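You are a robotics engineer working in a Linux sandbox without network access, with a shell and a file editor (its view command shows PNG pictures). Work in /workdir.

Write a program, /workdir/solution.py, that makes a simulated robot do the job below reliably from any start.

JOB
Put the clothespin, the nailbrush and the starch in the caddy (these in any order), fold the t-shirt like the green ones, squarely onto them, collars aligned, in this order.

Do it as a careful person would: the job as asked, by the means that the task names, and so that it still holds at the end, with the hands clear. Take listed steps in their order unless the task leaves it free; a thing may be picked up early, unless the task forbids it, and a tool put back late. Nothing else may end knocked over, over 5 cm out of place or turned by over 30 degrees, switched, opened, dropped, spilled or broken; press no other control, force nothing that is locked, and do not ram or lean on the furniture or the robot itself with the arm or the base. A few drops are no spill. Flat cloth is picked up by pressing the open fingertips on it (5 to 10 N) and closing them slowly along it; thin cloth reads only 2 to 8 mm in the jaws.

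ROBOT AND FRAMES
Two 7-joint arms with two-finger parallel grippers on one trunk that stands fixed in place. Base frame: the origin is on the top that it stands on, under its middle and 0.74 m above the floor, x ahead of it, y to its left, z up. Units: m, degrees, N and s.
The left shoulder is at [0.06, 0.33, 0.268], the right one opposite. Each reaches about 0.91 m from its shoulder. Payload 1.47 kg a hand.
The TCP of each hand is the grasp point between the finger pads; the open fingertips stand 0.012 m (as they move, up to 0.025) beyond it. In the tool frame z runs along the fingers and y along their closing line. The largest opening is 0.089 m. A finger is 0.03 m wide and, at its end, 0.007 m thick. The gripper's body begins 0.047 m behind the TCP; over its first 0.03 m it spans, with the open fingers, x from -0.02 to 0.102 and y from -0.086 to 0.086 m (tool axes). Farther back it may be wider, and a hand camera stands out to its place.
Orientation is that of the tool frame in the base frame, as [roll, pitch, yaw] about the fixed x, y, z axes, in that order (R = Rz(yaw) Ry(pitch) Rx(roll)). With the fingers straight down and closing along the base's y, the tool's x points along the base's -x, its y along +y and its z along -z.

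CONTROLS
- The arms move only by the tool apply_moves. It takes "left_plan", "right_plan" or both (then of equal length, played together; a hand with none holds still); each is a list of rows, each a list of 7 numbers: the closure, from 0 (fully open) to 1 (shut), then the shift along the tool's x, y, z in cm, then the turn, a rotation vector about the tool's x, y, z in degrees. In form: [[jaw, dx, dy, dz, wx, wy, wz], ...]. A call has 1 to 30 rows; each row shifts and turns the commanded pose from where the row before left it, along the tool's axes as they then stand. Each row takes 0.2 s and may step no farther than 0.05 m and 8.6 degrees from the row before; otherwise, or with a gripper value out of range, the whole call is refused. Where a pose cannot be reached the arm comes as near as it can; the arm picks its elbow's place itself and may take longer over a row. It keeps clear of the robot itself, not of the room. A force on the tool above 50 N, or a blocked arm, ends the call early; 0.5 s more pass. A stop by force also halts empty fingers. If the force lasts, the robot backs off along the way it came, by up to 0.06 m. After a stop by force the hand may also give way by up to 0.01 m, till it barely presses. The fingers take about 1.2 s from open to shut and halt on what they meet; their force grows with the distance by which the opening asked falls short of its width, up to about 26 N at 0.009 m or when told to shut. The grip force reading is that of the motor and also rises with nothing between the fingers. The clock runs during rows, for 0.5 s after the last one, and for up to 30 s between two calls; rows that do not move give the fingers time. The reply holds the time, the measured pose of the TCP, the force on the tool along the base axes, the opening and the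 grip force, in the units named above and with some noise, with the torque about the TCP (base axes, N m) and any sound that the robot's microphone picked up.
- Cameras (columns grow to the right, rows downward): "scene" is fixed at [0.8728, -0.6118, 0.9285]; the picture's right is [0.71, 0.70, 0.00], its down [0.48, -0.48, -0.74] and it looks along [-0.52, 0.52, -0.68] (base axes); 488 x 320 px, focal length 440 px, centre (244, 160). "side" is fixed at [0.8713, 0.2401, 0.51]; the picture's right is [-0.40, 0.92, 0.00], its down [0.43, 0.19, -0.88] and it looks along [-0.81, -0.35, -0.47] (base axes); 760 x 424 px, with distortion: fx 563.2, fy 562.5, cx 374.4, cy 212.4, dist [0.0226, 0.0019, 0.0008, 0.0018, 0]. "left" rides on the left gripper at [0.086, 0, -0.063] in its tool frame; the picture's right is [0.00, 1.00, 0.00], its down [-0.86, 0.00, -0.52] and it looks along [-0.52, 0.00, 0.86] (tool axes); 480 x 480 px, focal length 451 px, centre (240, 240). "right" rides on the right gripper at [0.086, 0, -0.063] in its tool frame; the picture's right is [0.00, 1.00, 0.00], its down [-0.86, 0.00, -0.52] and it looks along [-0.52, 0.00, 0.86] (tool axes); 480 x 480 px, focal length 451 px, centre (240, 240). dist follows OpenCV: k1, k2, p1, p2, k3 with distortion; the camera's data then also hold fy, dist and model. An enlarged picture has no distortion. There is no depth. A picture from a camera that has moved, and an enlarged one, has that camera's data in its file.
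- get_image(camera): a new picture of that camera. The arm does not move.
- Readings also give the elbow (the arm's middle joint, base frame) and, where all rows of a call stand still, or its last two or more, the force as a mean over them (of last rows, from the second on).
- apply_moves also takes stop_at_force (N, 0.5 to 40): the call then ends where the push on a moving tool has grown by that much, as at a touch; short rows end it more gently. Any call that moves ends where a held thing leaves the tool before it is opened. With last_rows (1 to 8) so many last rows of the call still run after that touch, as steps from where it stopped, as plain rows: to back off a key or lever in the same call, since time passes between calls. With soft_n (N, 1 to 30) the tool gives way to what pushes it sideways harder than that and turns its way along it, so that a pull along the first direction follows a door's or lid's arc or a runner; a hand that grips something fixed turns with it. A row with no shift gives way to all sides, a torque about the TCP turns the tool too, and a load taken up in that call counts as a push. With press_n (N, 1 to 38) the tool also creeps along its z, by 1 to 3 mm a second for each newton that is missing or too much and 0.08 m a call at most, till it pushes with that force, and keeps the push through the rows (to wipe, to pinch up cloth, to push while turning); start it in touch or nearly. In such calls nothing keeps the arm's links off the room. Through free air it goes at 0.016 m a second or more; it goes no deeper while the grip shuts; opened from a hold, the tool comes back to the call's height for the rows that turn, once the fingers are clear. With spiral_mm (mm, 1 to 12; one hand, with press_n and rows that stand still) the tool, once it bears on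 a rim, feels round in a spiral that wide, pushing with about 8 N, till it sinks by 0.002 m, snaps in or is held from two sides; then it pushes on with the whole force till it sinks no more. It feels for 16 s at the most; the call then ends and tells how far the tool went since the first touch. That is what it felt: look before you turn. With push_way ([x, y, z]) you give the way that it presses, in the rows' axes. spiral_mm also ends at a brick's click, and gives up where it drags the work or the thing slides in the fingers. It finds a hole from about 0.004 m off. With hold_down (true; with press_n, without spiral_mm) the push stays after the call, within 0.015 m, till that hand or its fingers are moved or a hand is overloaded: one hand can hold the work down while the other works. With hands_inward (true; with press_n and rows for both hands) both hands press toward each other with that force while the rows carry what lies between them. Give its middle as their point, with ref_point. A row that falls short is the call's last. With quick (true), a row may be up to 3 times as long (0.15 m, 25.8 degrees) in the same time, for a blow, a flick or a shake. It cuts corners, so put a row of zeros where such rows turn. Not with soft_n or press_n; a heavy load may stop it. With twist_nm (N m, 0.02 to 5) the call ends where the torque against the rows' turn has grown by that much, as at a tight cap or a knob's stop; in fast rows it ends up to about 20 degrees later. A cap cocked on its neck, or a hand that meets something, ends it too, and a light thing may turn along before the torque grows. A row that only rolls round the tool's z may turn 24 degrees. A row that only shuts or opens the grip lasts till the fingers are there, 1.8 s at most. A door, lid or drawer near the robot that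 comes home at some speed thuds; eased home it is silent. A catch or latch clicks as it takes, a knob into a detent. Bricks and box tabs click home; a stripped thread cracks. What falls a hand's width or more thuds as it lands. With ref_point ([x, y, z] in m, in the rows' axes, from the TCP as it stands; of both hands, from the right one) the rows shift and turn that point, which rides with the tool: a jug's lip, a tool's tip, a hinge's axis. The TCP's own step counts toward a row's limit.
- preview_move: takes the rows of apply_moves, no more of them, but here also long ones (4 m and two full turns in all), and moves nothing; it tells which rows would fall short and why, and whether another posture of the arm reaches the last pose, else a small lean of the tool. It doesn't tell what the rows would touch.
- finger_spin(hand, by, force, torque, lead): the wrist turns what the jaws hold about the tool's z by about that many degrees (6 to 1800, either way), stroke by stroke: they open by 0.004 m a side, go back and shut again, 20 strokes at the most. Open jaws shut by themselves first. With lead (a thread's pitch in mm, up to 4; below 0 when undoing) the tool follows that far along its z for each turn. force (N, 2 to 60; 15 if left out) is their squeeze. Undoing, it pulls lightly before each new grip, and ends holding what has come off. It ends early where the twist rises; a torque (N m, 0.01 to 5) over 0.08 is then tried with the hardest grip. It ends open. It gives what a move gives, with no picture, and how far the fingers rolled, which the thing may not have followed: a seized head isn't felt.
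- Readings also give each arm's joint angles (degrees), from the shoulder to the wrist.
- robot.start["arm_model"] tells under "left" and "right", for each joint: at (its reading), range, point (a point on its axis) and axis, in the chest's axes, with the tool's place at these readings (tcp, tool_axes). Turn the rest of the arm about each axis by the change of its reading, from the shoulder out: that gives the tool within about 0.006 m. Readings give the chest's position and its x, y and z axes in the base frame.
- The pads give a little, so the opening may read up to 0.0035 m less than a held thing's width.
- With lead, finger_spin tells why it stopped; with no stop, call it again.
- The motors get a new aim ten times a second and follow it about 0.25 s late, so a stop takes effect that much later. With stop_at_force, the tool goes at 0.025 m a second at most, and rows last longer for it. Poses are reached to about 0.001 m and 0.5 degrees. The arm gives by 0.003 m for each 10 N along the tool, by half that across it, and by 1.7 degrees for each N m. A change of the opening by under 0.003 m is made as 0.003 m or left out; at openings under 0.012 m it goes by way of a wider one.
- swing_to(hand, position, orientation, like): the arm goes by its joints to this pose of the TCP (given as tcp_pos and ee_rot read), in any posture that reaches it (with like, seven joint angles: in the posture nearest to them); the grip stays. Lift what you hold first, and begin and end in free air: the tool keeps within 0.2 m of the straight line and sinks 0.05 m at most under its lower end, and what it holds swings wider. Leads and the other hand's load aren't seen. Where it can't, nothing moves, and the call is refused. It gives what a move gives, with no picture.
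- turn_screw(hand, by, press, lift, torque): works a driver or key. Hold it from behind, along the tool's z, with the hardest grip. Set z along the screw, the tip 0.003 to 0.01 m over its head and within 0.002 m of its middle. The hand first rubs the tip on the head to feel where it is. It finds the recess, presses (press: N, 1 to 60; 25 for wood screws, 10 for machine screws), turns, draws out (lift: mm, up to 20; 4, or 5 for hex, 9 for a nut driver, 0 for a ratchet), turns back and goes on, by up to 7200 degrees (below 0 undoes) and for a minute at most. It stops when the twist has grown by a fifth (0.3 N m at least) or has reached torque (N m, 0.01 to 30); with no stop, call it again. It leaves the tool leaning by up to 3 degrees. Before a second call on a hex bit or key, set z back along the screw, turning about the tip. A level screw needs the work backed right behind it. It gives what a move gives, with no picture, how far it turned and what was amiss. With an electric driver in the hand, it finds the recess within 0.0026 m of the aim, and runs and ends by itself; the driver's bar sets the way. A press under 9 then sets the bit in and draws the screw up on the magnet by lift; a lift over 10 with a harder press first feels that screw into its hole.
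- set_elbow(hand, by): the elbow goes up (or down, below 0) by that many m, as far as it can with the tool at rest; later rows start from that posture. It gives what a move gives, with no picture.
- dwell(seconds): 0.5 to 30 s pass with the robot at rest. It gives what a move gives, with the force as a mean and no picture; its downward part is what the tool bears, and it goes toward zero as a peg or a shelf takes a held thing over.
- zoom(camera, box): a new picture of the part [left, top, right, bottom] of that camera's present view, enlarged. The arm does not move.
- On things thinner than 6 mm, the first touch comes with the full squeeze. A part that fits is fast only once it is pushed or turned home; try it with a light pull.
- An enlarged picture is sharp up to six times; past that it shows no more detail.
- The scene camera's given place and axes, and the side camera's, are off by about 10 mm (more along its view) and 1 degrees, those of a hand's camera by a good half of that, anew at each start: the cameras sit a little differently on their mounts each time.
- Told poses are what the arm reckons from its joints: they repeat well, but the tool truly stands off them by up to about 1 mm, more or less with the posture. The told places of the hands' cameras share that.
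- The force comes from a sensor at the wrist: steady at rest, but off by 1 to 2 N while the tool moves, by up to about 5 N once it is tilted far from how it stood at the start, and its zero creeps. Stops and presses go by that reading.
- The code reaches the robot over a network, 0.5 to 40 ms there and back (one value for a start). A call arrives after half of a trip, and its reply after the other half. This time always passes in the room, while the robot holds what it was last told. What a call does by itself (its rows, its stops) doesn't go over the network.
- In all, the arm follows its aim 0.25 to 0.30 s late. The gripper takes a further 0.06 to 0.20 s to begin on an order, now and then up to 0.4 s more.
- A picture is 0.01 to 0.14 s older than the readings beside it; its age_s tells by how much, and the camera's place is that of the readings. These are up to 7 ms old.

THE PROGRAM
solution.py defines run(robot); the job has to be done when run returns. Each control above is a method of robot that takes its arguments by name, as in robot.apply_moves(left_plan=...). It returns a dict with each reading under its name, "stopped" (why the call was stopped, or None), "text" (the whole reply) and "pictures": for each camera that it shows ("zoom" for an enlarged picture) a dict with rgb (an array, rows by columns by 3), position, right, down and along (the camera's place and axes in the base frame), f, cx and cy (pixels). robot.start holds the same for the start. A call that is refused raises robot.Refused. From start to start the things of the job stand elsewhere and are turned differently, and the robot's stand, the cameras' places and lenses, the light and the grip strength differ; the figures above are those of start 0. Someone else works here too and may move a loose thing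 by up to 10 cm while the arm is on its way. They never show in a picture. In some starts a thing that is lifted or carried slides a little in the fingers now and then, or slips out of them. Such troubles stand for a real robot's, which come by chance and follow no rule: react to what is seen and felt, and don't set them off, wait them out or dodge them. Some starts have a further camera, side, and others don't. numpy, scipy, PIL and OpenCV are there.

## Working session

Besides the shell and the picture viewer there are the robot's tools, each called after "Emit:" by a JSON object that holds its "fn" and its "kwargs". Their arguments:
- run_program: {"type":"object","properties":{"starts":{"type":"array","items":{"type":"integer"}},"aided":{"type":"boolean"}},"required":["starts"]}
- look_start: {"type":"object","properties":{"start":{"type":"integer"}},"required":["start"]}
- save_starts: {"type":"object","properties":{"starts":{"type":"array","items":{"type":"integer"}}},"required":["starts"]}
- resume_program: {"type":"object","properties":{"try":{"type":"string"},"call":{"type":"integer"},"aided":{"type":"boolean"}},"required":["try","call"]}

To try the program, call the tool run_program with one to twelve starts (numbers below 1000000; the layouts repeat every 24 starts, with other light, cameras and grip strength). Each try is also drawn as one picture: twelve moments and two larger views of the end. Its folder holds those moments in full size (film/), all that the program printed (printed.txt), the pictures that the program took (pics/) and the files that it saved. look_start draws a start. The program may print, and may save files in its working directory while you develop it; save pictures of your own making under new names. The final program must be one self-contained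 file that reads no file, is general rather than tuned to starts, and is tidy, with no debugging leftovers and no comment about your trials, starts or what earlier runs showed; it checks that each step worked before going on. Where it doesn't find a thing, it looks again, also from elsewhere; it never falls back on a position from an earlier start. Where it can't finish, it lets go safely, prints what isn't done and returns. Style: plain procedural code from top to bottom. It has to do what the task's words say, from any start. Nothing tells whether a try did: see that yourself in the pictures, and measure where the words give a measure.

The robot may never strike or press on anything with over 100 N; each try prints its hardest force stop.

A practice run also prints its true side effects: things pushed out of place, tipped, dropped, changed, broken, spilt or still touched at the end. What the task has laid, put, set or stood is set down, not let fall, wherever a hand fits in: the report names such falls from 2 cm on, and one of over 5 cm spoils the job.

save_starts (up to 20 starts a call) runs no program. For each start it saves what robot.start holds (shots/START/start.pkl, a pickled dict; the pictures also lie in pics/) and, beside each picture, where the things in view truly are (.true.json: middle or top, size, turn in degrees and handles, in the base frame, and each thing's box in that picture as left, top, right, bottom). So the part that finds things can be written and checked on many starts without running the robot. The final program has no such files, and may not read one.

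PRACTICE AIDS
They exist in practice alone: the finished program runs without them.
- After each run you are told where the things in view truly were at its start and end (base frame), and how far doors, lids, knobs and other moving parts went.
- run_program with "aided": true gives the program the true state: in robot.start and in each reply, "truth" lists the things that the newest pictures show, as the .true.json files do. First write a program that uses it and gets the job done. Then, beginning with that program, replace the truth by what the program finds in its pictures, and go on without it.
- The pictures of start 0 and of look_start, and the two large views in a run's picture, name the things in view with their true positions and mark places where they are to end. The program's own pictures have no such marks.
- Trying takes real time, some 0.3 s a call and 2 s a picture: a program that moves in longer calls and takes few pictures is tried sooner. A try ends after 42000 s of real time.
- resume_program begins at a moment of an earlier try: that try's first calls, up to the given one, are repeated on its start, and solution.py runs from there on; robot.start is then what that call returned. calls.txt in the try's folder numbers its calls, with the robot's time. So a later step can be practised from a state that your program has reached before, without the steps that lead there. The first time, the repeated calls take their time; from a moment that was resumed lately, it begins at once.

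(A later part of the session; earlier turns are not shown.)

```bash
cd /workdir; cat src/e_shapes.py src/d_items.py
```

```text
# ---------------------------------------------------------------- shapes of the shirt and the pile
# A frame is [x, y, angle]. A shirt's frame stands on the middle of its near end and points to the collar.

def mirrored(half):
    half = np.array(half)
    return np.vstack([half * (1, -1), half[::-1]])


FLAT = mirrored([(0, 0.156), (0.24, 0.161), (0.228, 0.2), (0.312, 0.253), (0.379, 0.135), (0.412, 0.066),
                 (0.425, 0.053), (0.414, 0.01)])
FOLDED = mirrored([(0, 0.084), (0.198, 0.092), (0.208, 0.06), (0.218, 0.05), (0.208, 0.01)])


def axes_of(frame):
    return np.array([direction(frame[2]), direction(frame[2] + 90)])


def placed(frame, points):
    return frame[:2] + np.asarray(points) @ axes_of(frame)


def in_frame(frame, points):
    return (points - frame[:2]) @ axes_of(frame).T


def evenly(outline, step):
    """The outline, anticlockwise, as points at equal steps."""
    if cv2.contourArea(np.float32(outline), True) < 0:
        outline = outline[::-1]
    ring = np.vstack([outline, outline[:1]])
    gone = np.append(0, np.cumsum(np.linalg.norm(np.diff(ring, axis=0), axis=1)))
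    return np.column_stack([np.interp(np.arange(0, gone[-1], step), gone, ring[:, k]) for k in (0, 1)])


def gaps_to(polygon, points):
    """Distances of the points from the polygon's edge."""
    edges = np.roll(polygon, -1, 0) - polygon
    offsets = points[:, None] - polygon
    share = np.clip((offsets * edges).sum(2) / ((edges ** 2).sum(1) + 1e-12), 0, 1)
    return np.linalg.norm(offsets - share[..., None] * edges, axis=2).min(1)


def depths_in(convex, points):
    """How deep the points lie in an anticlockwise convex polygon, below zero outside."""
    inward = np.array([left_of(unit(edge)) for edge in np.roll(convex, -1, 0) - convex])
    return (points @ inward.T - (convex * inward).sum(1)).min(1)


def fit_frame(outline, shape, guess):
    """The frame near the guess in which the shape matches the outline, and the mean gap that is left."""
    points, frame = evenly(outline, 0.006), np.array(guess, float)
    for softness in (0.02, 0.004):
        frame = least_squares(lambda f: gaps_to(shape, in_frame(f, points)), frame, loss="cauchy",
                              f_scale=softness, x_scale=(0.01, 0.01, 3)).x
    return frame, gaps_to(shape, in_frame(frame, points)).mean()


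def folded_frame(outline):
    """The frame of a folded shirt, told by the collar's two tips."""
    middle, axis = box_along(outline, tightest_axis(outline))[0], angle_of(tightest_axis(outline))
    guesses = [(*(middle - 0.109 * direction(turn)), turn) for turn in axis + np.arange(0, 360, 90)]
    return np.array(min(guesses, key=lambda guess: fit_frame(outline, FOLDED, guess)[1]))


def covered_share(outline, frame, along, across):
    """How much of a rectangle in the frame lies within the outline."""
    spots = placed(frame, list(itertools.product(np.linspace(*along, 14), np.linspace(*across, 14))))
    return np.mean([depth_in(outline, spot) > 0 for spot in spots])


def last_inside(outline, point, way):
    """Where the line from a point within the outline leaves it."""
    while depth_in(outline, point) > 0:
        point = point + 0.001 * way
    return point


def neck_of(outline, frame):
    """The point midway between the collar's two tips, or None where they do not stand out."""
    local = in_frame(frame, evenly(outline, 0.001))
    acrosses = np.arange(-0.12, 0.1201, 0.002)
    reach = np.array([local[np.abs(local[:, 1] - across) < 0.004, 0].max(initial=-1) for across in acrosses])
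    reach = np.maximum(reach, reach.max() - 0.04)
    rises = sum(np.roll(reach, 25 * side) - (np.roll(reach, 13 * side) + np.roll(reach, 35 * side)) / 2 for side in (1, -1))
    rises = np.where(np.abs(acrosses) < 0.051, gaussian_filter1d(rises, 1.5), 0)
    k = rises.argmax()
    return placed(frame, ((reach[k - 25] + reach[k + 25]) / 2, acrosses[k])) if rises[k] > 0.011 else None


def toward(frame, neck):
    """The frame turned so that it points at the neck."""
    return frame if neck is None else np.append(frame[:2], angle_of(neck - frame[:2]))


def on_near_end(outline, frame):
    """The frame moved to the middle of the outline's near end."""
    inside = placed(frame, (in_frame(frame, outline)[:, 0].min() + 0.05, 0))
    ahead, left = axes_of(frame)
    middle = (last_inside(outline, inside, left) + last_inside(outline, inside, -left)) / 2
    ends = [last_inside(outline, middle + across * left, -ahead) for across in (-0.055, -0.03, 0.03, 0.055)]
    return np.append(np.mean(ends, axis=0), frame[2])


def inward_at(outline, tip):
    """The direction from a corner into the cloth, and the share of a small disc round it that is cloth."""
    disc = [radius * direction(turn) for radius in (0.012, 0.019, 0.025) for turn in range(0, 360, 6)]
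    cloth = [step for step in disc if depth_in(outline, tip + step) > 0]
    return unit(np.sum(cloth, axis=0) if cloth else outline.mean(0) - tip), len(cloth) / len(disc)


def stitch_scores(view, points):
    """For points of an outline, a millimetre apart, how dark a line of stitches runs 12 mm inside it."""
    ahead = np.roll(points, -12, 0) - np.roll(points, 12, 0)
    inward = ahead[:, ::-1] * (-1, 1) / np.linalg.norm(ahead, axis=1)[:, None]
    band = points + np.arange(0, 0.02, 0.001)[:, None, None] * inward
    place, axes = camera(view)
    rays = (np.dstack([band, np.full(band.shape[:2], 0.004)]) - place) @ axes
    pixels = np.float32(rays[..., :2] / rays[..., 2:] * view["f"] + (view["cx"] - 0.5, view["cy"] - 0.5))
    light = cv2.remap(np.log(np.float32(view["rgb"][..., 1]) + 5), pixels, None, cv2.INTER_CUBIC)
    light = uniform_filter1d(light, 50, axis=1, mode="wrap")
    return np.max([np.minimum(light[k - 5:k - 3].mean(0), light[k + 4:k + 6].mean(0)) - light[k - 1:k + 2].mean(0)
                   for k in range(9, 14)], axis=0)


def stitched_edges(view, outline):
    """The outline's runs without a sharp turn, anticlockwise, as (start, end, length, stitch score)."""
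    points = evenly(gaussian_filter1d(outline, 1.5, axis=0, mode="wrap"), 0.001)
    scores, edges = stitch_scores(view, points), []
    corners = cv2.approxPolyDP(np.float32(points * 1000), 4, True)[:, 0] / 1000
    corners = sorted(np.linalg.norm(points - corner, axis=1).argmin() for corner in corners)
    for first, last in itertools.permutations(corners, 2):
        run = np.arange(first, last + len(points) * (last < first) + 1) % len(points)
        if 70 < len(run) < 335 and len(run) < 1150 * distance(points[first], points[last]):
            slopes = np.unwrap(angle_of((points[run[20:]] - points[run[:-20]]).T), period=360)
            if np.abs(slopes[20:] - slopes[:-20]).max() < 28 and np.ptp(slopes) < 50:
                edges.append((points[first], points[last], len(run) / 1000, np.median(scores[run][20:-20])))
    return edges


def find_hem(view, outline):
    """The two ends of the hem where it is a part of the outline, or None."""
    hems = [(a, b) for a, b, length, score in stitched_edges(view, outline)
            if length > 0.25 and score > (0.018 if 0.295 < length < 0.325 else 0.03)]
    return max(hems, key=lambda ends: distance(*ends), default=None)


def hull_of(outline):
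    return evenly(cv2.convexHull(np.float32(outline))[:, 0], 0.002)


def corners_of(outline):
    return cv2.convexHull(cv2.approxPolyDP(np.float32(outline * 1000), 4, True))[:, 0] / 1000


def cuff_edges(view, outline):
    return [(a, b) for a, b, length, score in stitched_edges(view, outline) if length < 0.103 and 0.035 < score < 0.115]


def find_cuffs(view, outline):
    """The corner of a sleeve that sticks out and the corner farthest from it, which is the other cuff's, or None."""
    def doubt(edge):
        a, b, _, score = edge
        frame, width = np.append(a, angle_of(b - a)), distance(a, b)
        hemmed_in = sum(covered_share(outline, frame, (start, start + 0.015), (0.015, 0.035))
                        for start in (-0.027, width + 0.012))
        trailed = in_frame(state["work"], (a + b) / 2)[0] > 0.15  # the ends that were held lie nearer, and crumpled
        return hemmed_in + (0 if 0.035 < score < 0.115 else 0.25 if trailed else 1)

    cuff = min((edge for edge in stitched_edges(view, outline) if edge[2] < 0.103 and doubt(edge) < 0.7),
               key=doubt, default=())
    pairs = [pair for pair in itertools.product(cuff[:2], corners_of(outline)) if distance(*pair) > 0.3]
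    return max(pairs, key=lambda pair: distance(*pair), default=None)


def free_corners(view, outline, just_held):
    """The outline's corners, first those that are sharp, end a cuff and have not just been held."""
    cuff_ends = [end for ends in cuff_edges(view, outline) for end in ends]
    return sorted(corners_of(outline), key=lambda corner: (
        inward_at(outline, corner)[1] + 0.25 * distance(corner, SHOULDER[RIGHT])
        - 0.15 * any(distance(corner, end) < 0.012 for end in cuff_ends)
        + 0.25 * any(distance(corner, point) < 0.07 for point in just_held)))


def shows_print(view):
    return bool([found for found in outlines(view, view["masks"]["teal"], 0.004)
                 if area_of(found) > 0.002 and depth_in(shirt_outline(view), found.mean(0)) > 0])


# ---------------------------------------------------------------- room to work in

def table_outline(views):
    patches = [outlines(view, cv2.erode(view["masks"]["table"], np.ones((5, 5))), 0.0) for view in views]
    points = np.vstack([patch for found in patches for patch in found if area_of(patch) > 0.02])
    return cv2.approxPolyDP(cv2.convexHull(np.float32(points * 1000)), 3, True)[:, 0] / 1000


def footprint(thing, name):
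    corners = np.array([(1, 1), (-1, 1), (-1, -1), (1, -1)]) * SIZE[name][:2] / 2
    return placed(np.append(thing["middle"], angle_of(thing["axis"])), corners)


def robot_footprints():
    ring = np.array([direction(turn) for turn in range(0, 360, 20)])
    return [MAST + 0.05 * ring, *(base + 0.065 * ring for base in SHOULDER.values())]


def plan_room():
    """Where the spread shirt lies best, and the shift of the caddy that makes room for it."""
    table, bases = state["table"], np.array([SHOULDER[LEFT], SHOULDER[RIGHT]])
    fixed = [footprint(state["pile"], "pile"), *robot_footprints()]
    rim, caddy_rim = evenly(FLAT, 0.02), evenly(footprint(state["caddy"], "caddy"), 0.03)
    swept_area = np.vstack([rim, rim + (0.06, 0), *(rim[::3] * (1, share) for share in (0.2, 0.45, 0.7))])

    def faults(plan):
        caddy = footprint(state["caddy"], "caddy") + plan[3:]
        cloth, swept = placed(plan, rim), placed(plan, swept_area)
        hem = placed(plan, [(0.012, across) for across in (0.14, 0.06, -0.06, -0.14)])
        cuffs = placed(plan, [(0.3, 0.25), (0.3, -0.25)])
        return np.maximum(0, np.concatenate([
            depths_in(caddy, swept) + 0.03,
            0.1 * (depths_in(caddy, swept) + 0.075),
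            *(depths_in(obstacle, swept) + 0.02 for obstacle in fixed),
            *(3 * (depths_in(obstacle, caddy_rim + plan[3:]) + 0.025) for obstacle in fixed),
            3 * (0.015 - depths_in(table, caddy)),
            0.5 * (0.015 - depths_in(table, cloth)),
            3 * (0.03 - depths_in(table, np.vstack([hem, cuffs]))),
            4 * (0.13 - np.linalg.norm(hem - MAST, axis=1)),
            0.1 * (0.17 - np.linalg.norm(hem - MAST, axis=1)),
            2 * (0.16 - np.linalg.norm(hem[[0, -1]] - bases, axis=1)),
            [0.007 * abs(plan[2]), 0.15 * abs(plan[1]), 0.015 * np.linalg.norm(plan[3:])]]))

    fits = [least_squares(faults, (0.13, 0.01, 1, *shift), x_scale=(0.01, 0.01, 3, 0.01, 0.01), max_nfev=40)
            for shift in ((0, -0.01), (-0.05, -0.12), (0, -0.25))]
    plan = min(fits, key=lambda fit: fit.cost).x
    return plan[:3], plan[3:]
# ---------------------------------------------------------------- the three things and the caddy

# Each thing's place in the caddy (along and across it), the side of it that the jaws span,
# and how far from its middle it is taken.
SLOTS = {
    "nailbrush": ((-0.027, -0.026), 0.030, 0.015),
    "clothespin": ((-0.024, 0.028), 0.022, 0.015),
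    "starch": ((0.045, 0.0), 0.066, 0.0),
}
LOOKOUTS = [(0.38, -0.15), (0.38, -0.45), (0.42, 0.05)]
PILE_LOOKOUTS = [(0.33, 0.3), (0.25, 0.58), (-0.05, 0.58)]


def look_from(point):
    travel(RIGHT, eye_pose(RIGHT, point, 0.58, 270))
    return look(RIGHT)


def search(name, near, tries):
    """Look for a thing from above, first from the lookout nearest to a point, and at each try from elsewhere."""
    for point in sorted(LOOKOUTS, key=lambda lookout: distance(lookout, near)):
        found = find_thing(look_from(point + min(0.06, 0.03 * tries) * direction(110 * tries)), name, slack=0.016)
        if found:
            return found
    return None


def slot_in(caddy, name):
    """The thing's place in the caddy and the hand's yaw there, with the camera away from the shoulder."""
    outward = caddy["axis"] * np.sign(caddy["axis"] @ (caddy["middle"] - SHOULDER[RIGHT]))
    along, across = SLOTS[name][0]
    point = caddy["middle"] + along * outward + across * left_of(outward)
    return point, wound(RIGHT, point, angle_of(-outward))


def grip_pose(name, middle, yaw, z, opening, tilt):
    point = middle - SLOTS[name][2] * direction(yaw)
    return pose_at(RIGHT, point, z + 0.015 * np.sin(np.radians(tilt)), yaw, opening, tilt * direction(yaw))


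def holds(name):
    return opening_of(RIGHT) > SLOTS[name][1] - 0.012


def nudge(name, middle):
    """Draw a thing that leaves no room for the fingers away from the caddy, with the fingertips on its top."""
    top = changed(pose_now(RIGHT), opening=0)
    top[:3] = *middle, SIZE[name][2] + TIP
    move({RIGHT: changed(pose_now(RIGHT), 0.04)}, {RIGHT: changed(top, 0.06)})
    move({RIGHT: changed(top, 0.01)})
    move({RIGHT: changed(top, -0.006)}, stop_at_force=3)
    move({RIGHT: changed(pose_now(RIGHT), shift=0.03 * unit(middle - state["caddy"]["middle"]))}, step=0.008, press_n=3)


def pick(name, thing, tilt):
    """Take the thing, looking at it again on the way down. True if it is in the hand."""
    span = SLOTS[name][1]
    wide = span + 0.02
    for z in (0.16, 0.06, 0.06, 0.06):
        yaw = angle_of(thing["axis"]) + (90 if name == "starch" else 0)
        yaw += half_turns(RIGHT, [(thing["middle"], yaw)])
        aim = thing["middle"]
        move({RIGHT: pose_at(RIGHT, aim, z, yaw, wide)}, step=0.12)
        thing = find_thing(look(RIGHT), name, slack=0.028)
        if thing is None:
            return False
        if z < 0.1 and distance(thing["middle"], aim) < 0.006:
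            break
    yaw += (angle_of(thing["axis"]) + (90 if name == "starch" else 0) - yaw + 90) % 180 - 90
    log("pick", name, thing["middle"].round(4), round(angle_of(thing["axis"]), 1), truth(name))  # DEV
    low = grip_pose(name, thing["middle"], yaw, 0.003 if span < 0.05 else 0.0, wide, tilt)
    move({RIGHT: changed(low, 0.035)})
    if move({RIGHT: low}, stop_at_force=8):
        move({RIGHT: changed(low, opening=span - 0.005 if name == "starch" else 0)})
    else:
        nudge(name, thing["middle"])
    move({RIGHT: hover(RIGHT, pose_now(RIGHT), 0.1)})
    return state["opening"][RIGHT] < wide and holds(name)


def set_in(name, caddy, tilt):
    """Lower the held thing into the caddy until it stands, and let go. True if it was set down there."""
    point, yaw = slot_in(caddy, name)
    shut = state["opening"][RIGHT]
    floor = 0.004 + (0.003 if SLOTS[name][1] < 0.05 else 0.0)
    for shift in ((0, 0), (0.01, 0), (-0.01, 0), (0, 0.01), (0, -0.01), None):
        aim = caddy["middle"] if shift is None else point + shift[0] * direction(yaw) + shift[1] * direction(yaw + 90)
        low = grip_pose(name, aim, yaw, floor - 0.001, shut, tilt)
        if tips_now(RIGHT)[2] > 0.08:
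            move({RIGHT: hover(RIGHT, low, 0.1)})
        move({RIGHT: changed(low, 0.052)})
        if not holds(name):
            return False
        move({RIGHT: low}, stop_at_force=5)
        if pose_now(RIGHT)[2] < low[2] + 0.013 or shift is None:
            break
        move({RIGHT: changed(pose_now(RIGHT), 0.02)})
    here = changed(pose_now(RIGHT), opening=opening_of(RIGHT) + 0.008)
    move({RIGHT: here}, {RIGHT: here}, {RIGHT: changed(here, 0.045)}, {RIGHT: hover(RIGHT, here, 0.1)})
    return True


def look_at_caddy(near=None):
    """Find the caddy again, and name the things that do not show in it."""
    for point in (state["caddy"]["middle"] if near is None else near, *LOOKOUTS):
        view = look_from((max(point[0], 0.33), point[1]))
        caddy = find_thing(view, "caddy")
        if caddy:
            state["caddy"] = caddy
            inside = {name: sum(area_of(patch) for patch in outlines(view, view["masks"][name], 0.025, 0.008)
                                if depth_in(footprint(caddy, "caddy"), patch.mean(0)) > 0.008) for name in SLOTS}
            log("inside", {name: round(inside[name] / SIZE[name][0] / SIZE[name][1], 2) for name in SLOTS})  # DEV
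            return [name for name in SLOTS if inside[name] < 0.15 * SIZE[name][0] * SIZE[name][1]]
    raise NotDone("the caddy is not to be seen")


def fill_caddy():
    """Put the things in one by one, each until it shows in the caddy or is gone from the table."""
    missing = look_at_caddy()
    for name in SLOTS:
        set_down = False
        for tries in itertools.count():
            thing = name in missing and search(name, state["caddy"]["middle"] + (0.1, 0), tries)
            if name not in missing or set_down and not thing:
                break
            if tries == 6:
                raise NotDone(f"the {name} is not in the caddy")
            tilt = 15 if distance(state["caddy"]["middle"], SHOULDER[RIGHT]) < 0.24 else 0
            set_down = thing and pick(name, thing, tilt) and set_in(name, state["caddy"], tilt)
            missing = look_at_caddy()


def slide_caddy(target):
    """Take the caddy by the rim of a wall and slide it over the table to the target."""
    for _ in range(4):
        caddy = state["caddy"]
        shift = target - caddy["middle"]
        if np.linalg.norm(shift) < 0.012:
            return
        walls = [(caddy["middle"] + side * (size / 2 - 0.002) * axis, axis) for side in (1, -1)
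                 for size, axis in zip(SIZE["caddy"], (caddy["axis"], left_of(caddy["axis"])))]
        point, across = max(walls, key=lambda wall: min(distance(wall[0] + k * shift, SHOULDER[RIGHT]) for k in (0, 1)))
        yaw = angle_of(across) + 90
        yaw += half_turns(RIGHT, [(point, yaw), (point + shift, yaw)])
        low = pinch_pose(RIGHT, point, 0.033, yaw, 0.03)
        travel(RIGHT, hover(RIGHT, low, 0.1))
        move({RIGHT: changed(low, 0.02)})
        if move({RIGHT: low}, stop_at_force=5):
            move({RIGHT: changed(low, opening=0)})
            move({RIGHT: changed(low, 0.001, 0, shift)}, step=0.015)
        here = changed(pose_now(RIGHT), opening=0.024)
        move({RIGHT: here}, {RIGHT: changed(here, 0.02)}, {RIGHT: hover(RIGHT, here, 0.1)})
        look_at_caddy(target)
        log("slid", target.round(3), state["caddy"]["middle"].round(3), truth("caddy"))  # DEV
    raise NotDone("the caddy does not slide to its place")


def look_at_pile(points):
    """Find the pile from above one of the points, and its frame from right above it."""
    for point in points:
        pile = find_thing(look_down(LEFT, point, 0.5), "pile", slack=0.035)
        if pile and distance(pile["middle"], point) > 0.04:
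            pile = find_thing(look_down(LEFT, pile["middle"], 0.5), "pile", slack=0.035)
        if pile:
            state["pile"] = dict(pile, frame=folded_frame(pile["outline"]))
            log("pile", state["pile"]["frame"].round(3), pile["middle"].round(3), round(pile["misfit"], 3), truth("folded green t-shirt"))  # DEV
            return
    raise NotDone("the pile is not to be seen")


def survey():
    """Look over the table with both hand cameras, calibrate them, and find the caddy and the pile."""
    move({LEFT: eye_pose(LEFT, (0.38, 0.55), 0.58, 90), RIGHT: eye_pose(RIGHT, (0.38, -0.15), 0.58, 270)}, step=0.12)
    views = [look(LEFT), look(RIGHT)]
    move({LEFT: eye_pose(LEFT, (0.36, 0.15), 0.6, 90), RIGHT: eye_pose(RIGHT, (0.38, -0.45), 0.58, 270)}, step=0.12)
    views += [look(LEFT), look(RIGHT)]
    heaps = [outline for outline in (shirt_outline(view, 0.02) for view in views) if outline is not None]
    heap = max(heaps, key=area_of).mean(0) if heaps else (0, 0)
    spots = {LEFT: np.array([max(heap[0], 0.33), max(heap[1], 0.1)]), RIGHT: np.array([0.38, min(heap[1] - 0.3, -0.2)])}
    for yaw in (90, 180, 270):
        move({hand: pose_at(hand, spot - 0.08 * direction(yaw), 0.26, wound(hand, spot, yaw), MAX_OPENING)
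              for hand, spot in spots.items()}, step=0.12)
        views += [look(LEFT), look(RIGHT)]
    calibrate(views)
    state["table"] = table_outline(views[:4])
    caddies, piles = ([found for found in (find_thing(view, name, 0.035) for view in views[:4]) if found]
                      for name in ("caddy", "pile"))
    state["caddy"] = min(caddies, key=lambda found: found["misfit"], default=dict(middle=np.array(LOOKOUTS[0])))
    look_at_pile([pile["middle"] for pile in piles] + PILE_LOOKOUTS)
    park(LEFT)
```

```bash
cd /workdir; cat src/f_cloth.py
```

```text
# ---------------------------------------------------------------- handling cloth

JAWS = 0.034  # the opening for a pinch


def holding(hand):
    return state["opening"][hand] == 0 and opening_of(hand) > 0.0005


def clear_of_things(point):
    """True where the fingers have room beside the caddy, the pile and the robot."""
    obstacles = [footprint(state["caddy"], "caddy"), footprint(state["pile"], "pile"), *robot_footprints()]
    return all(depth_in(obstacle, point) < -0.03 for obstacle in obstacles)


def with_room(point, way):
    """The first point from this one on, along the way, at which the fingers have room."""
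    return next(filter(clear_of_things, (point + step * way for step in np.arange(0, 0.07, 0.004))), point)


def pinch(poses, force=6):
    """Come down on the cloth from above, press the open fingertips on it and close them."""
    tips = [pose[:3] + TIP * fingers_of(pose) for pose in poses.values()]
    if not all(tip[2] > 0.045 or clear_of_things(tip) for tip in tips):
        raise NotDone("there is no room for the fingers")
    for hand in sorted(HANDS, key=lambda hand: hand in poses):
        if hand in poses:
            travel(hand, hover(hand, poses[hand], 0.11))
        elif not holding(hand):
            park(hand)
    carry(poses)
    plans = {hand + "_plan": [[1 - pose[6] / MAX_OPENING] + [0] * 6] * 2 + [[1] + [0] * 6] for hand, pose in poses.items()}
    state["readings"] = state["robot"].apply_moves(**plans, press_n=force)
    state["opening"].update({hand: 0 for hand in poses})
    report(state["readings"], list(poses), 3)  # DEV
    if not all(map(holding, poses)):
        release(poses)
        raise NotDone("a pinch missed the cloth")


def release(hands, shift=(0, 0)):
    """Open the fingers a little and draw them back out of the cloth."""
    if not hands:
        return
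    opened = {hand: changed(pose_now(hand), opening=max(0.026, opening_of(hand) + 0.018)) for hand in hands}
    back = {hand: changed(pose, 0.03, shift=shift - 0.03 * fingers_of(pose)[:2])
            for hand, pose in opened.items()}
    move(opened, back, {hand: hover(hand, pose, 0.08) for hand, pose in back.items()})


def put_down():
    """Lower what cloth the hands hold onto the working place, and let go."""
    hands = [hand for hand in HANDS if holding(hand)]
    for hand in HANDS:
        if hand not in hands:
            move({hand: changed(pose_now(hand), 0.06, max(0.026, state["opening"][hand]))})
            park(hand)
    if hands and max(tips_now(hand)[2] for hand in hands) > 0.04:
        for along, across, z in ((0.3, 0.04, 0.45), (0.2, -0.1 if len(hands) == 1 else 0.02, 0.06)):
            shift = placed(state["work"], (along, across)) - np.mean([tips_now(hand)[:2] for hand in hands], axis=0)
            move({hand: pose_at(hand, tips_now(hand)[:2] + shift, z, pose_now(hand)[3], 0, pose_now(hand)[4:6])
                  for hand in hands})
    release(hands)


def fetch_shirt(outline):
    """Bring the shirt to the working place with the left hand, from the pile or from wherever it lies."""
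    spots = [(corner + outline.mean(0)) / 2 for corner in evenly(outline, 0.02)]
    point = max(spots, key=lambda spot: depth_in(outline, spot))
    z = 0.016 + PILE_TOP * (depth_in(footprint(state["pile"], "pile"), point) > -0.03)
    with contextlib.suppress(NotDone):
        pinch({LEFT: pinch_pose(LEFT, point, z, wound(LEFT, point, 240), 0.05)})
        carry({LEFT: pose_at(LEFT, point, 0.45, pose_now(LEFT)[3], 0)}, step=0.07)
    put_down()


def abreast(frame, along, z, span, lean=0):
    """Poses of both shut hands side by side across a frame, their cameras turned inward."""
    apart = np.clip(250 * (0.25 - span), 0, 20)
    return {hand: pose_at(hand, placed(frame, (along, side * span / 2)), z, frame[2] + 180 - 90 * side, 0,
                          (lean, -side * apart) @ axes_of(frame))
            for hand, side in zip(HANDS, (1, -1))}


def tension():
    pull = np.subtract(state["readings"]["right_ft_force"], state["readings"]["left_ft_force"])
    return pull @ unit(tips_now(LEFT) - tips_now(RIGHT)) / 2


def stretch(frame, along, z, span, most):
    """Part the hands until the cloth between them is taut. Gives the span at which it just is."""
    slack = tension()
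    while span < most:
        span = min(span + 0.03, most)
        carry(abreast(frame, along, z, span))
        if tension() > slack + 0.9:
            return span - 0.015
    return span


def overview():
    """A view from high above the working place, and the shirt's outline in it."""
    work = state["work"]
    if tips_now(LEFT)[0] > tips_now(RIGHT)[0] + 0.1:
        travel(LEFT, changed(pose_now(LEFT), shift=(0, max(0, 0.25 - tips_now(LEFT)[1]))))
    park(RIGHT)
    for point in placed(work, [(0.225, 0.035), (0.225, 0.3), (0.225, -0.1)]):
        travel(LEFT, eye_pose(LEFT, point, 0.66, work[2] + 90))
        view = look(LEFT)
        outline = shirt_outline(view)
        if outline is not None and distance(outline.mean(0), point) > 0.205:  # a part may be out of the picture
            view = look_down(LEFT, outline.mean(0), 0.6)
            outline = shirt_outline(view)
        t = truth(); log("truth", t and (t["own_corners"], t["neck"], t["lies_open"], t["top_z"]))  # DEV
        if outline is not None:
            return view, outline
    raise NotDone("the t-shirt is not to be seen")


# ---------------------------------------------------------------- spreading the shirt

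def trailing_cuff(view, low, way):
    """Where to pinch the end of a hanging shirt that trails on the table: the cuff lies on the print's side."""
    outline, across = shirt_outline(view), -left_of(way)
    if outline is None or ((outline - low) @ way).max() < 0.03:
        raise NotDone("no end of the shirt trails on the table")
    tail, bias = evenly(outline, 0.002), 0.6
    marks = [patch for colour in ("teal", "sun") for patch in outlines(view, view["masks"][colour], 0.004)
             if depth_in(outline, patch.mean(0)) > -0.005]
    if marks:
        mark = np.average([patch.mean(0) for patch in marks], axis=0, weights=list(map(area_of, marks)))
        sides = (tail - mark)[np.abs((tail - mark) @ way) < 0.006] @ across
        bias = -1.3 if sides.min() + sides.max() > 0.02 else bias
    bias = V.pop("bias", bias)  # DEV
    tail = tail[(tail - low) @ way > 0.8 * min(0.1, ((tail - low) @ way).max())]
    tip = tail[np.argmax(tail @ (way + bias * across))]
    t = truth(); log("tail", tip.round(3), bias, t and t["own_corners"])  # DEV
    return tip + 0.016 * inward_at(outline, tip)[0]


def lay_between_hands(*lift):
    """Lift the shirt with both hands, stretch it and draw it onto the table toward the robot."""
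    work = state["work"]
    carry(*lift, abreast(work, 0.39, 0.38, 0.31), step=0.08)
    span = stretch(work, 0.39, 0.38, 0.31, 0.5)
    log("span", span)  # DEV
    carry(*(abreast(work, along, z, min(span, most)) for along, z, most in
            ((0.33, 0.29, 0.5), (0.19, 0.17, 0.37), (0.08, 0.07, 0.32), (0.035, 0.016, 0.28))))
    release(HANDS)


def lay_by_ends(outline, corner):
    """Hang the shirt by a corner and take its other end too. If these are the cuffs, that bares the hem."""
    work, inward = state["work"], inward_at(outline, corner)[0]
    point = corner + 0.016 * inward
    pinch({RIGHT: pinch_pose(RIGHT, point, 0.01, wound(RIGHT, point, angle_of(-inward)), JAWS)})
    top, middle, low = placed(work, [(0.26, 0.13), (0.255, 0.05), (0.245, -0.13)])
    way, yaw = unit(top - low), work[2] + 270
    carry({RIGHT: changed(pose_now(RIGHT), 0.15)}, {RIGHT: pose_at(RIGHT, top, 0.54, yaw, 0)}, step=0.1)
    carry({RIGHT: pose_at(RIGHT, middle, 0.43, yaw, 0)},
          {RIGHT: pose_at(RIGHT, low, 0.24, yaw, 0, 15 * way), LEFT: eye_pose(LEFT, top - 0.04 * way, 0.5, work[2] + 90)})
    point = trailing_cuff(look(LEFT), low, way)
    short = max(0, 0.17 - distance(point, low))
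    carry({RIGHT: pose_at(RIGHT, low - short * way, 0.24 - short, yaw, 0, 25 * way)})
    pinch({LEFT: pinch_pose(LEFT, point, 0.008, angle_of(point - low + 0.1 * way), JAWS)})
    lay_between_hands({LEFT: changed(pose_now(LEFT), 0.12, shift=0.04 * way)})


def lay_by_cuffs(outline, cuffs):
    """Take both cuffs where they lie, and lay the shirt down with its hem bare."""
    right, left = (cuff + 0.016 * inward_at(outline, cuff)[0] for cuff in sorted(cuffs, key=lambda cuff: cuff[1]))
    yaw = angle_of(left - right)
    pinch({LEFT: pinch_pose(LEFT, left, 0.01, yaw, JAWS), RIGHT: pinch_pose(RIGHT, right, 0.01, yaw + 180, JAWS)})
    lay_between_hands({hand: changed(pose_now(hand), 0.12) for hand in HANDS})


def lay_by_hem(outline, hem):
    """Hang the shirt by the hem's corners and draw it onto the table toward the robot, the collar trailing."""
    work, along = state["work"], unit(hem[1] - hem[0])
    ends = []
    for end, inward in zip(hem, (along, -along)):
        covered = distance(*hem) < 0.285 and inward_at(outline, end)[1] > 0.41
        edge = last_inside(outline, end + (0.045 if covered else 0.018) * inward + 0.02 * left_of(along), -left_of(along))
        ends.append(with_room(edge + 0.012 * left_of(along), inward))
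    right, left = sorted(ends, key=lambda point: in_frame(work, point)[1])
    span = distance(left, right)
    taken = np.append((left + right) / 2, (angle_of(left - right) + 90 - work[2]) % 360 - 180 + work[2])
    apart = np.clip(250 * (0.25 - span), 0, 20)
    pinch({LEFT: pinch_pose(LEFT, left, 0.006, taken[2] + 90, JAWS, -apart),
           RIGHT: pinch_pose(RIGHT, right, 0.006, taken[2] + 270, JAWS, -apart)})
    hung = np.append(placed(work, (0.555, 0)), work[2])
    carry(*(abreast(taken + (hung - taken) * share, 0, z, span)
            for share, z in ((0, 0.08), (0.25, 0.24), (0.6, 0.4), (1, 0.46))), step=0.07)
    if span < 0.262:
        span = stretch(hung, 0, 0.46, span, 0.278)
    carry(*(abreast(work, along, z, span, lean) for along, z, lean in
            ((0.505, 0.37, 0), (0.338, 0.22, 0), (0.15, 0.08, 5), (0.06, 0.03, 10), (0.02, 0.014, 10))))
    release(HANDS, -0.012 * direction(work[2]))


def flat_frame(outline):
    """The shirt's frame if its body lies spread out at the working place, else None, and whether all of it does."""
    frame, gap = fit_frame(outline, FLAT, state["work"])
    body = covered_share(outline, frame, (0.035, 0.35), (-0.135, 0.135))
    collar = covered_share(outline, frame, (0.35, 0.39), (-0.07, 0.07))
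    shoulders = min(covered_share(outline, frame, (0.28, 0.345), (0.11 * side, 0.165 * side)) for side in (1, -1))
    log("flat", frame.round(3), "work", state["work"].round(3), "gap", round(gap, 4), "body", round(body, 2), "collar", round(collar, 2), "shoulders", round(shoulders, 2), neck_of(outline, frame))  # DEV
    if distance(frame, state["work"]) > 0.06 or abs(frame[2] - state["work"][2]) > 15 or body < 0.92 or collar < 0.7:
        return None, False
    neck = neck_of(outline, frame)
    return toward(on_near_end(outline, frame), neck), neck is not None and body > 0.97 and shoulders > 0.85


def shoulder_to_hang_by(view, outline):
    """The right shoulder of a shirt that lies with its collar away. Hung by that, it ends up face down."""
    shoulder = placed(state["work"], (0.385, 0.11 if shows_print(view) else -0.11))
    return min(outline, key=lambda point: distance(point, shoulder))


def corner_to_hang_by(view, outline, just_laid, mishaps):
    """A corner that the right hand can take, another one after repeated mishaps, or None."""
    just_held = placed(state["work"], [(0.035, 0.14), (0.035, -0.14)]) if just_laid else []
    corners = [corner for corner in free_corners(view, outline, just_held)
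               if clear_of_things(corner) and distance(corner, SHOULDER[RIGHT]) < 0.71]
    return corners[mishaps // 2 % len(corners)] if corners else None


def hem_to_lay_by(view, outline, frame):
    """The ends of the hem as its stitches show them, or else as the spread body does, or None."""
    hem = find_hem(view, outline)
    if hem is None and frame is not None:
        return [last_inside(outline, placed(frame, (0.06, 0.13 * side)), direction(frame[2] + 180 - 25 * side))
                for side in (1, -1)]
    return hem


def spread_shirt():
    """Lay the shirt out flat and face down at the working place. Gives its frame and outline."""
    holds, mishaps = [], 0
    while True:
        tag(f"o{len(holds)}")  # DEV
        view, outline = overview()
        frame, all_out = flat_frame(outline)
        face_up = frame is not None and shows_print(view)
        if all_out and not face_up:
            return frame, outline
        if state["holds left"] == 0:
            raise NotDone("the t-shirt does not come to lie flat")
        if time.time() - state["t0"] > V["limit"]: raise SystemExit  # DEV
        state["holds left"] -= 1
        anew = face_up or holds[-2:] == ["hem", "hem"]
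        hem = None if anew else hem_to_lay_by(view, outline, frame)
        cuffs = None if anew or holds[-2:] == ["cuffs", "cuffs"] else find_cuffs(view, outline)
        corner = (shoulder_to_hang_by(view, outline) if anew and not mishaps else
                  corner_to_hang_by(view, outline, holds and not mishaps, mishaps))
        holds.append("hem" if hem else "cuffs" if cuffs else "ends")
        tag(f"{holds[-1]}{len(holds) - 1}")  # DEV
        try:
            if hem:
                lay_by_hem(outline, hem)
            elif cuffs:
                lay_by_cuffs(outline, cuffs)
            elif corner is not None:
                lay_by_ends(outline, corner)
            else:
                fetch_shirt(outline)
            mishaps = 0
        except NotDone:
            mishaps += 1
            put_down()


# ---------------------------------------------------------------- folding

def fold_over(poses, landings, end_height, turns=(0, 0)):
    """Pinch the cloth with the hands in these poses and carry it on arcs to their landing points."""
    with contextlib.suppress(NotDone):
        pinch(poses)
        legs = [{} for _ in range(7)]
        for hand, turn in zip(poses, turns):
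            point, pose = tips_now(hand)[:2], pose_now(hand)
            way, radius = unit(landings[hand] - point), distance(point, landings[hand]) / 2
            for leg, share in zip(legs, np.linspace(0, 1, 8)[1:]):
                z = 0.008 + (end_height - 0.008) * share + 0.72 * radius * np.sin(np.pi * share)
                leg[hand] = pose_at(hand, point + radius * (1 - np.cos(np.pi * share)) * way, z, pose[3] + turn * share,
                                    0, pose[4:6] - share * (25 + pose[4:6] @ way) * way)
        carry(*legs)
    release([hand for hand in poses if state["opening"][hand] == 0])


def fold_side(outline, frame, side):
    """Fold a side of the face-down shirt in, farther at the hem, whose flap will give. Gives the new outline."""
    far, near = HANDS[::side]
    outward = side * axes_of(frame)[1]
    for _ in range(4):
        local = in_frame(frame, outline) * (1, side)
        sleeve = outline[np.argmax(local[:, 1] - (local[:, 0] < 0.22))]
        hem = last_inside(outline, placed(frame, (0.05, 0)), outward)
        crease = 0.098 - 0.003 * side - np.clip(0.17 * (0.245 - (sleeve - frame[:2]) @ outward), 0, 0.009)
        log("side", side, "hem", in_frame(frame, hem).round(3), "sleeve", in_frame(frame, sleeve).round(3), "crease", round(crease, 3))  # DEV
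        poses, landings = {}, {}
        for hand, point, line, lead in ((near, hem - 0.014 * outward, 0.082, 0.01), (far, sleeve - 0.017 * outward, crease, 0)):
            if (point - frame[:2]) @ outward > 0.103:
                point = with_room(point, -outward)
                poses[hand] = pinch_pose(hand, point, 0.006, frame[2] + 180, JAWS)
                landings[hand] = point - 2 * ((point - frame[:2]) @ outward - line) * outward + lead * direction(frame[2])
        if not poses:
            return outline
        fold_over(poses, landings, 0.016)
        outline = overview()[1]
        if covered_share(outline, frame, (0.04, 0.36), (-0.055, 0.055)) < 0.95:
            raise NotDone("the t-shirt has slipped out of shape")
        local = in_frame(toward(frame, neck_of(outline, frame)), evenly(outline, 0.002))  # DEV
        bins = [local[np.abs(local[:, 0] - s) < 0.02, 1] for s in np.arange(0.03, 0.4, 0.04)]  # DEV
        log("strip", toward(frame, neck_of(outline, frame)).round(3), "s", local[:, 0].min().round(3), local[:, 0].max().round(3), [(int(b.min() * 1000), int(b.max() * 1000)) for b in bins if len(b)])  # DEV
    raise NotDone("a side of the t-shirt does not stay folded in")


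def fold_across(outline, frame):
    """Fold the hem's end of the strip over toward the collar. Gives the outline that it then has."""
    for _ in range(3):
        local, poses, landings = in_frame(frame, outline), {}, {}
        for hand, side in zip(HANDS, (1, -1)):
            inward = direction(-45 * side)
            point = local[np.argmin(local @ inward)] + 0.019 * inward
            poses[hand] = pinch_pose(hand, placed(frame, point), 0.008, frame[2] + 180 + 52 * side, JAWS, 15)
            landings[hand] = placed(frame, (2 * (local[:, 0].max() - 0.243) - point[0], point[1]))
            log("corner", point.round(3))  # DEV
        fold_over(poses, landings, 0.022, (35, -35))
        outline = hull_of(shirt_outline(overview()[0], 0.01))
        _, length, width = box_along(outline, direction(frame[2]))
        log("bundle", round(length, 3), round(width, 3), round(area_of(outline) / length / width, 3))  # DEV
        if length < 0.38:
            break
    if not (0.19 < length < 0.245 and 0.157 < width < 0.21 and area_of(outline) > 0.82 * length * width):
        raise NotDone("the folded t-shirt is not of the pile's size")
    return outline


def fold_shirt():
    """Spread and fold the shirt at the working place. Gives its frame, on the spine, and its outline."""
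    frame, outline = spread_shirt()
    for side in (1, -1):
        tag(f"side{(3 - side) // 2}")  # DEV
        outline = fold_side(outline, frame, side)
        neck = neck_of(outline, frame)
        if neck is None:
            raise NotDone("the collar does not show")
        frame = toward(frame, neck)
    tag("cross")  # DEV
    frame = toward(on_near_end(outline, frame), neck)
    outline = fold_across(outline, frame)
    return toward(on_near_end(outline, frame), neck), outline
```

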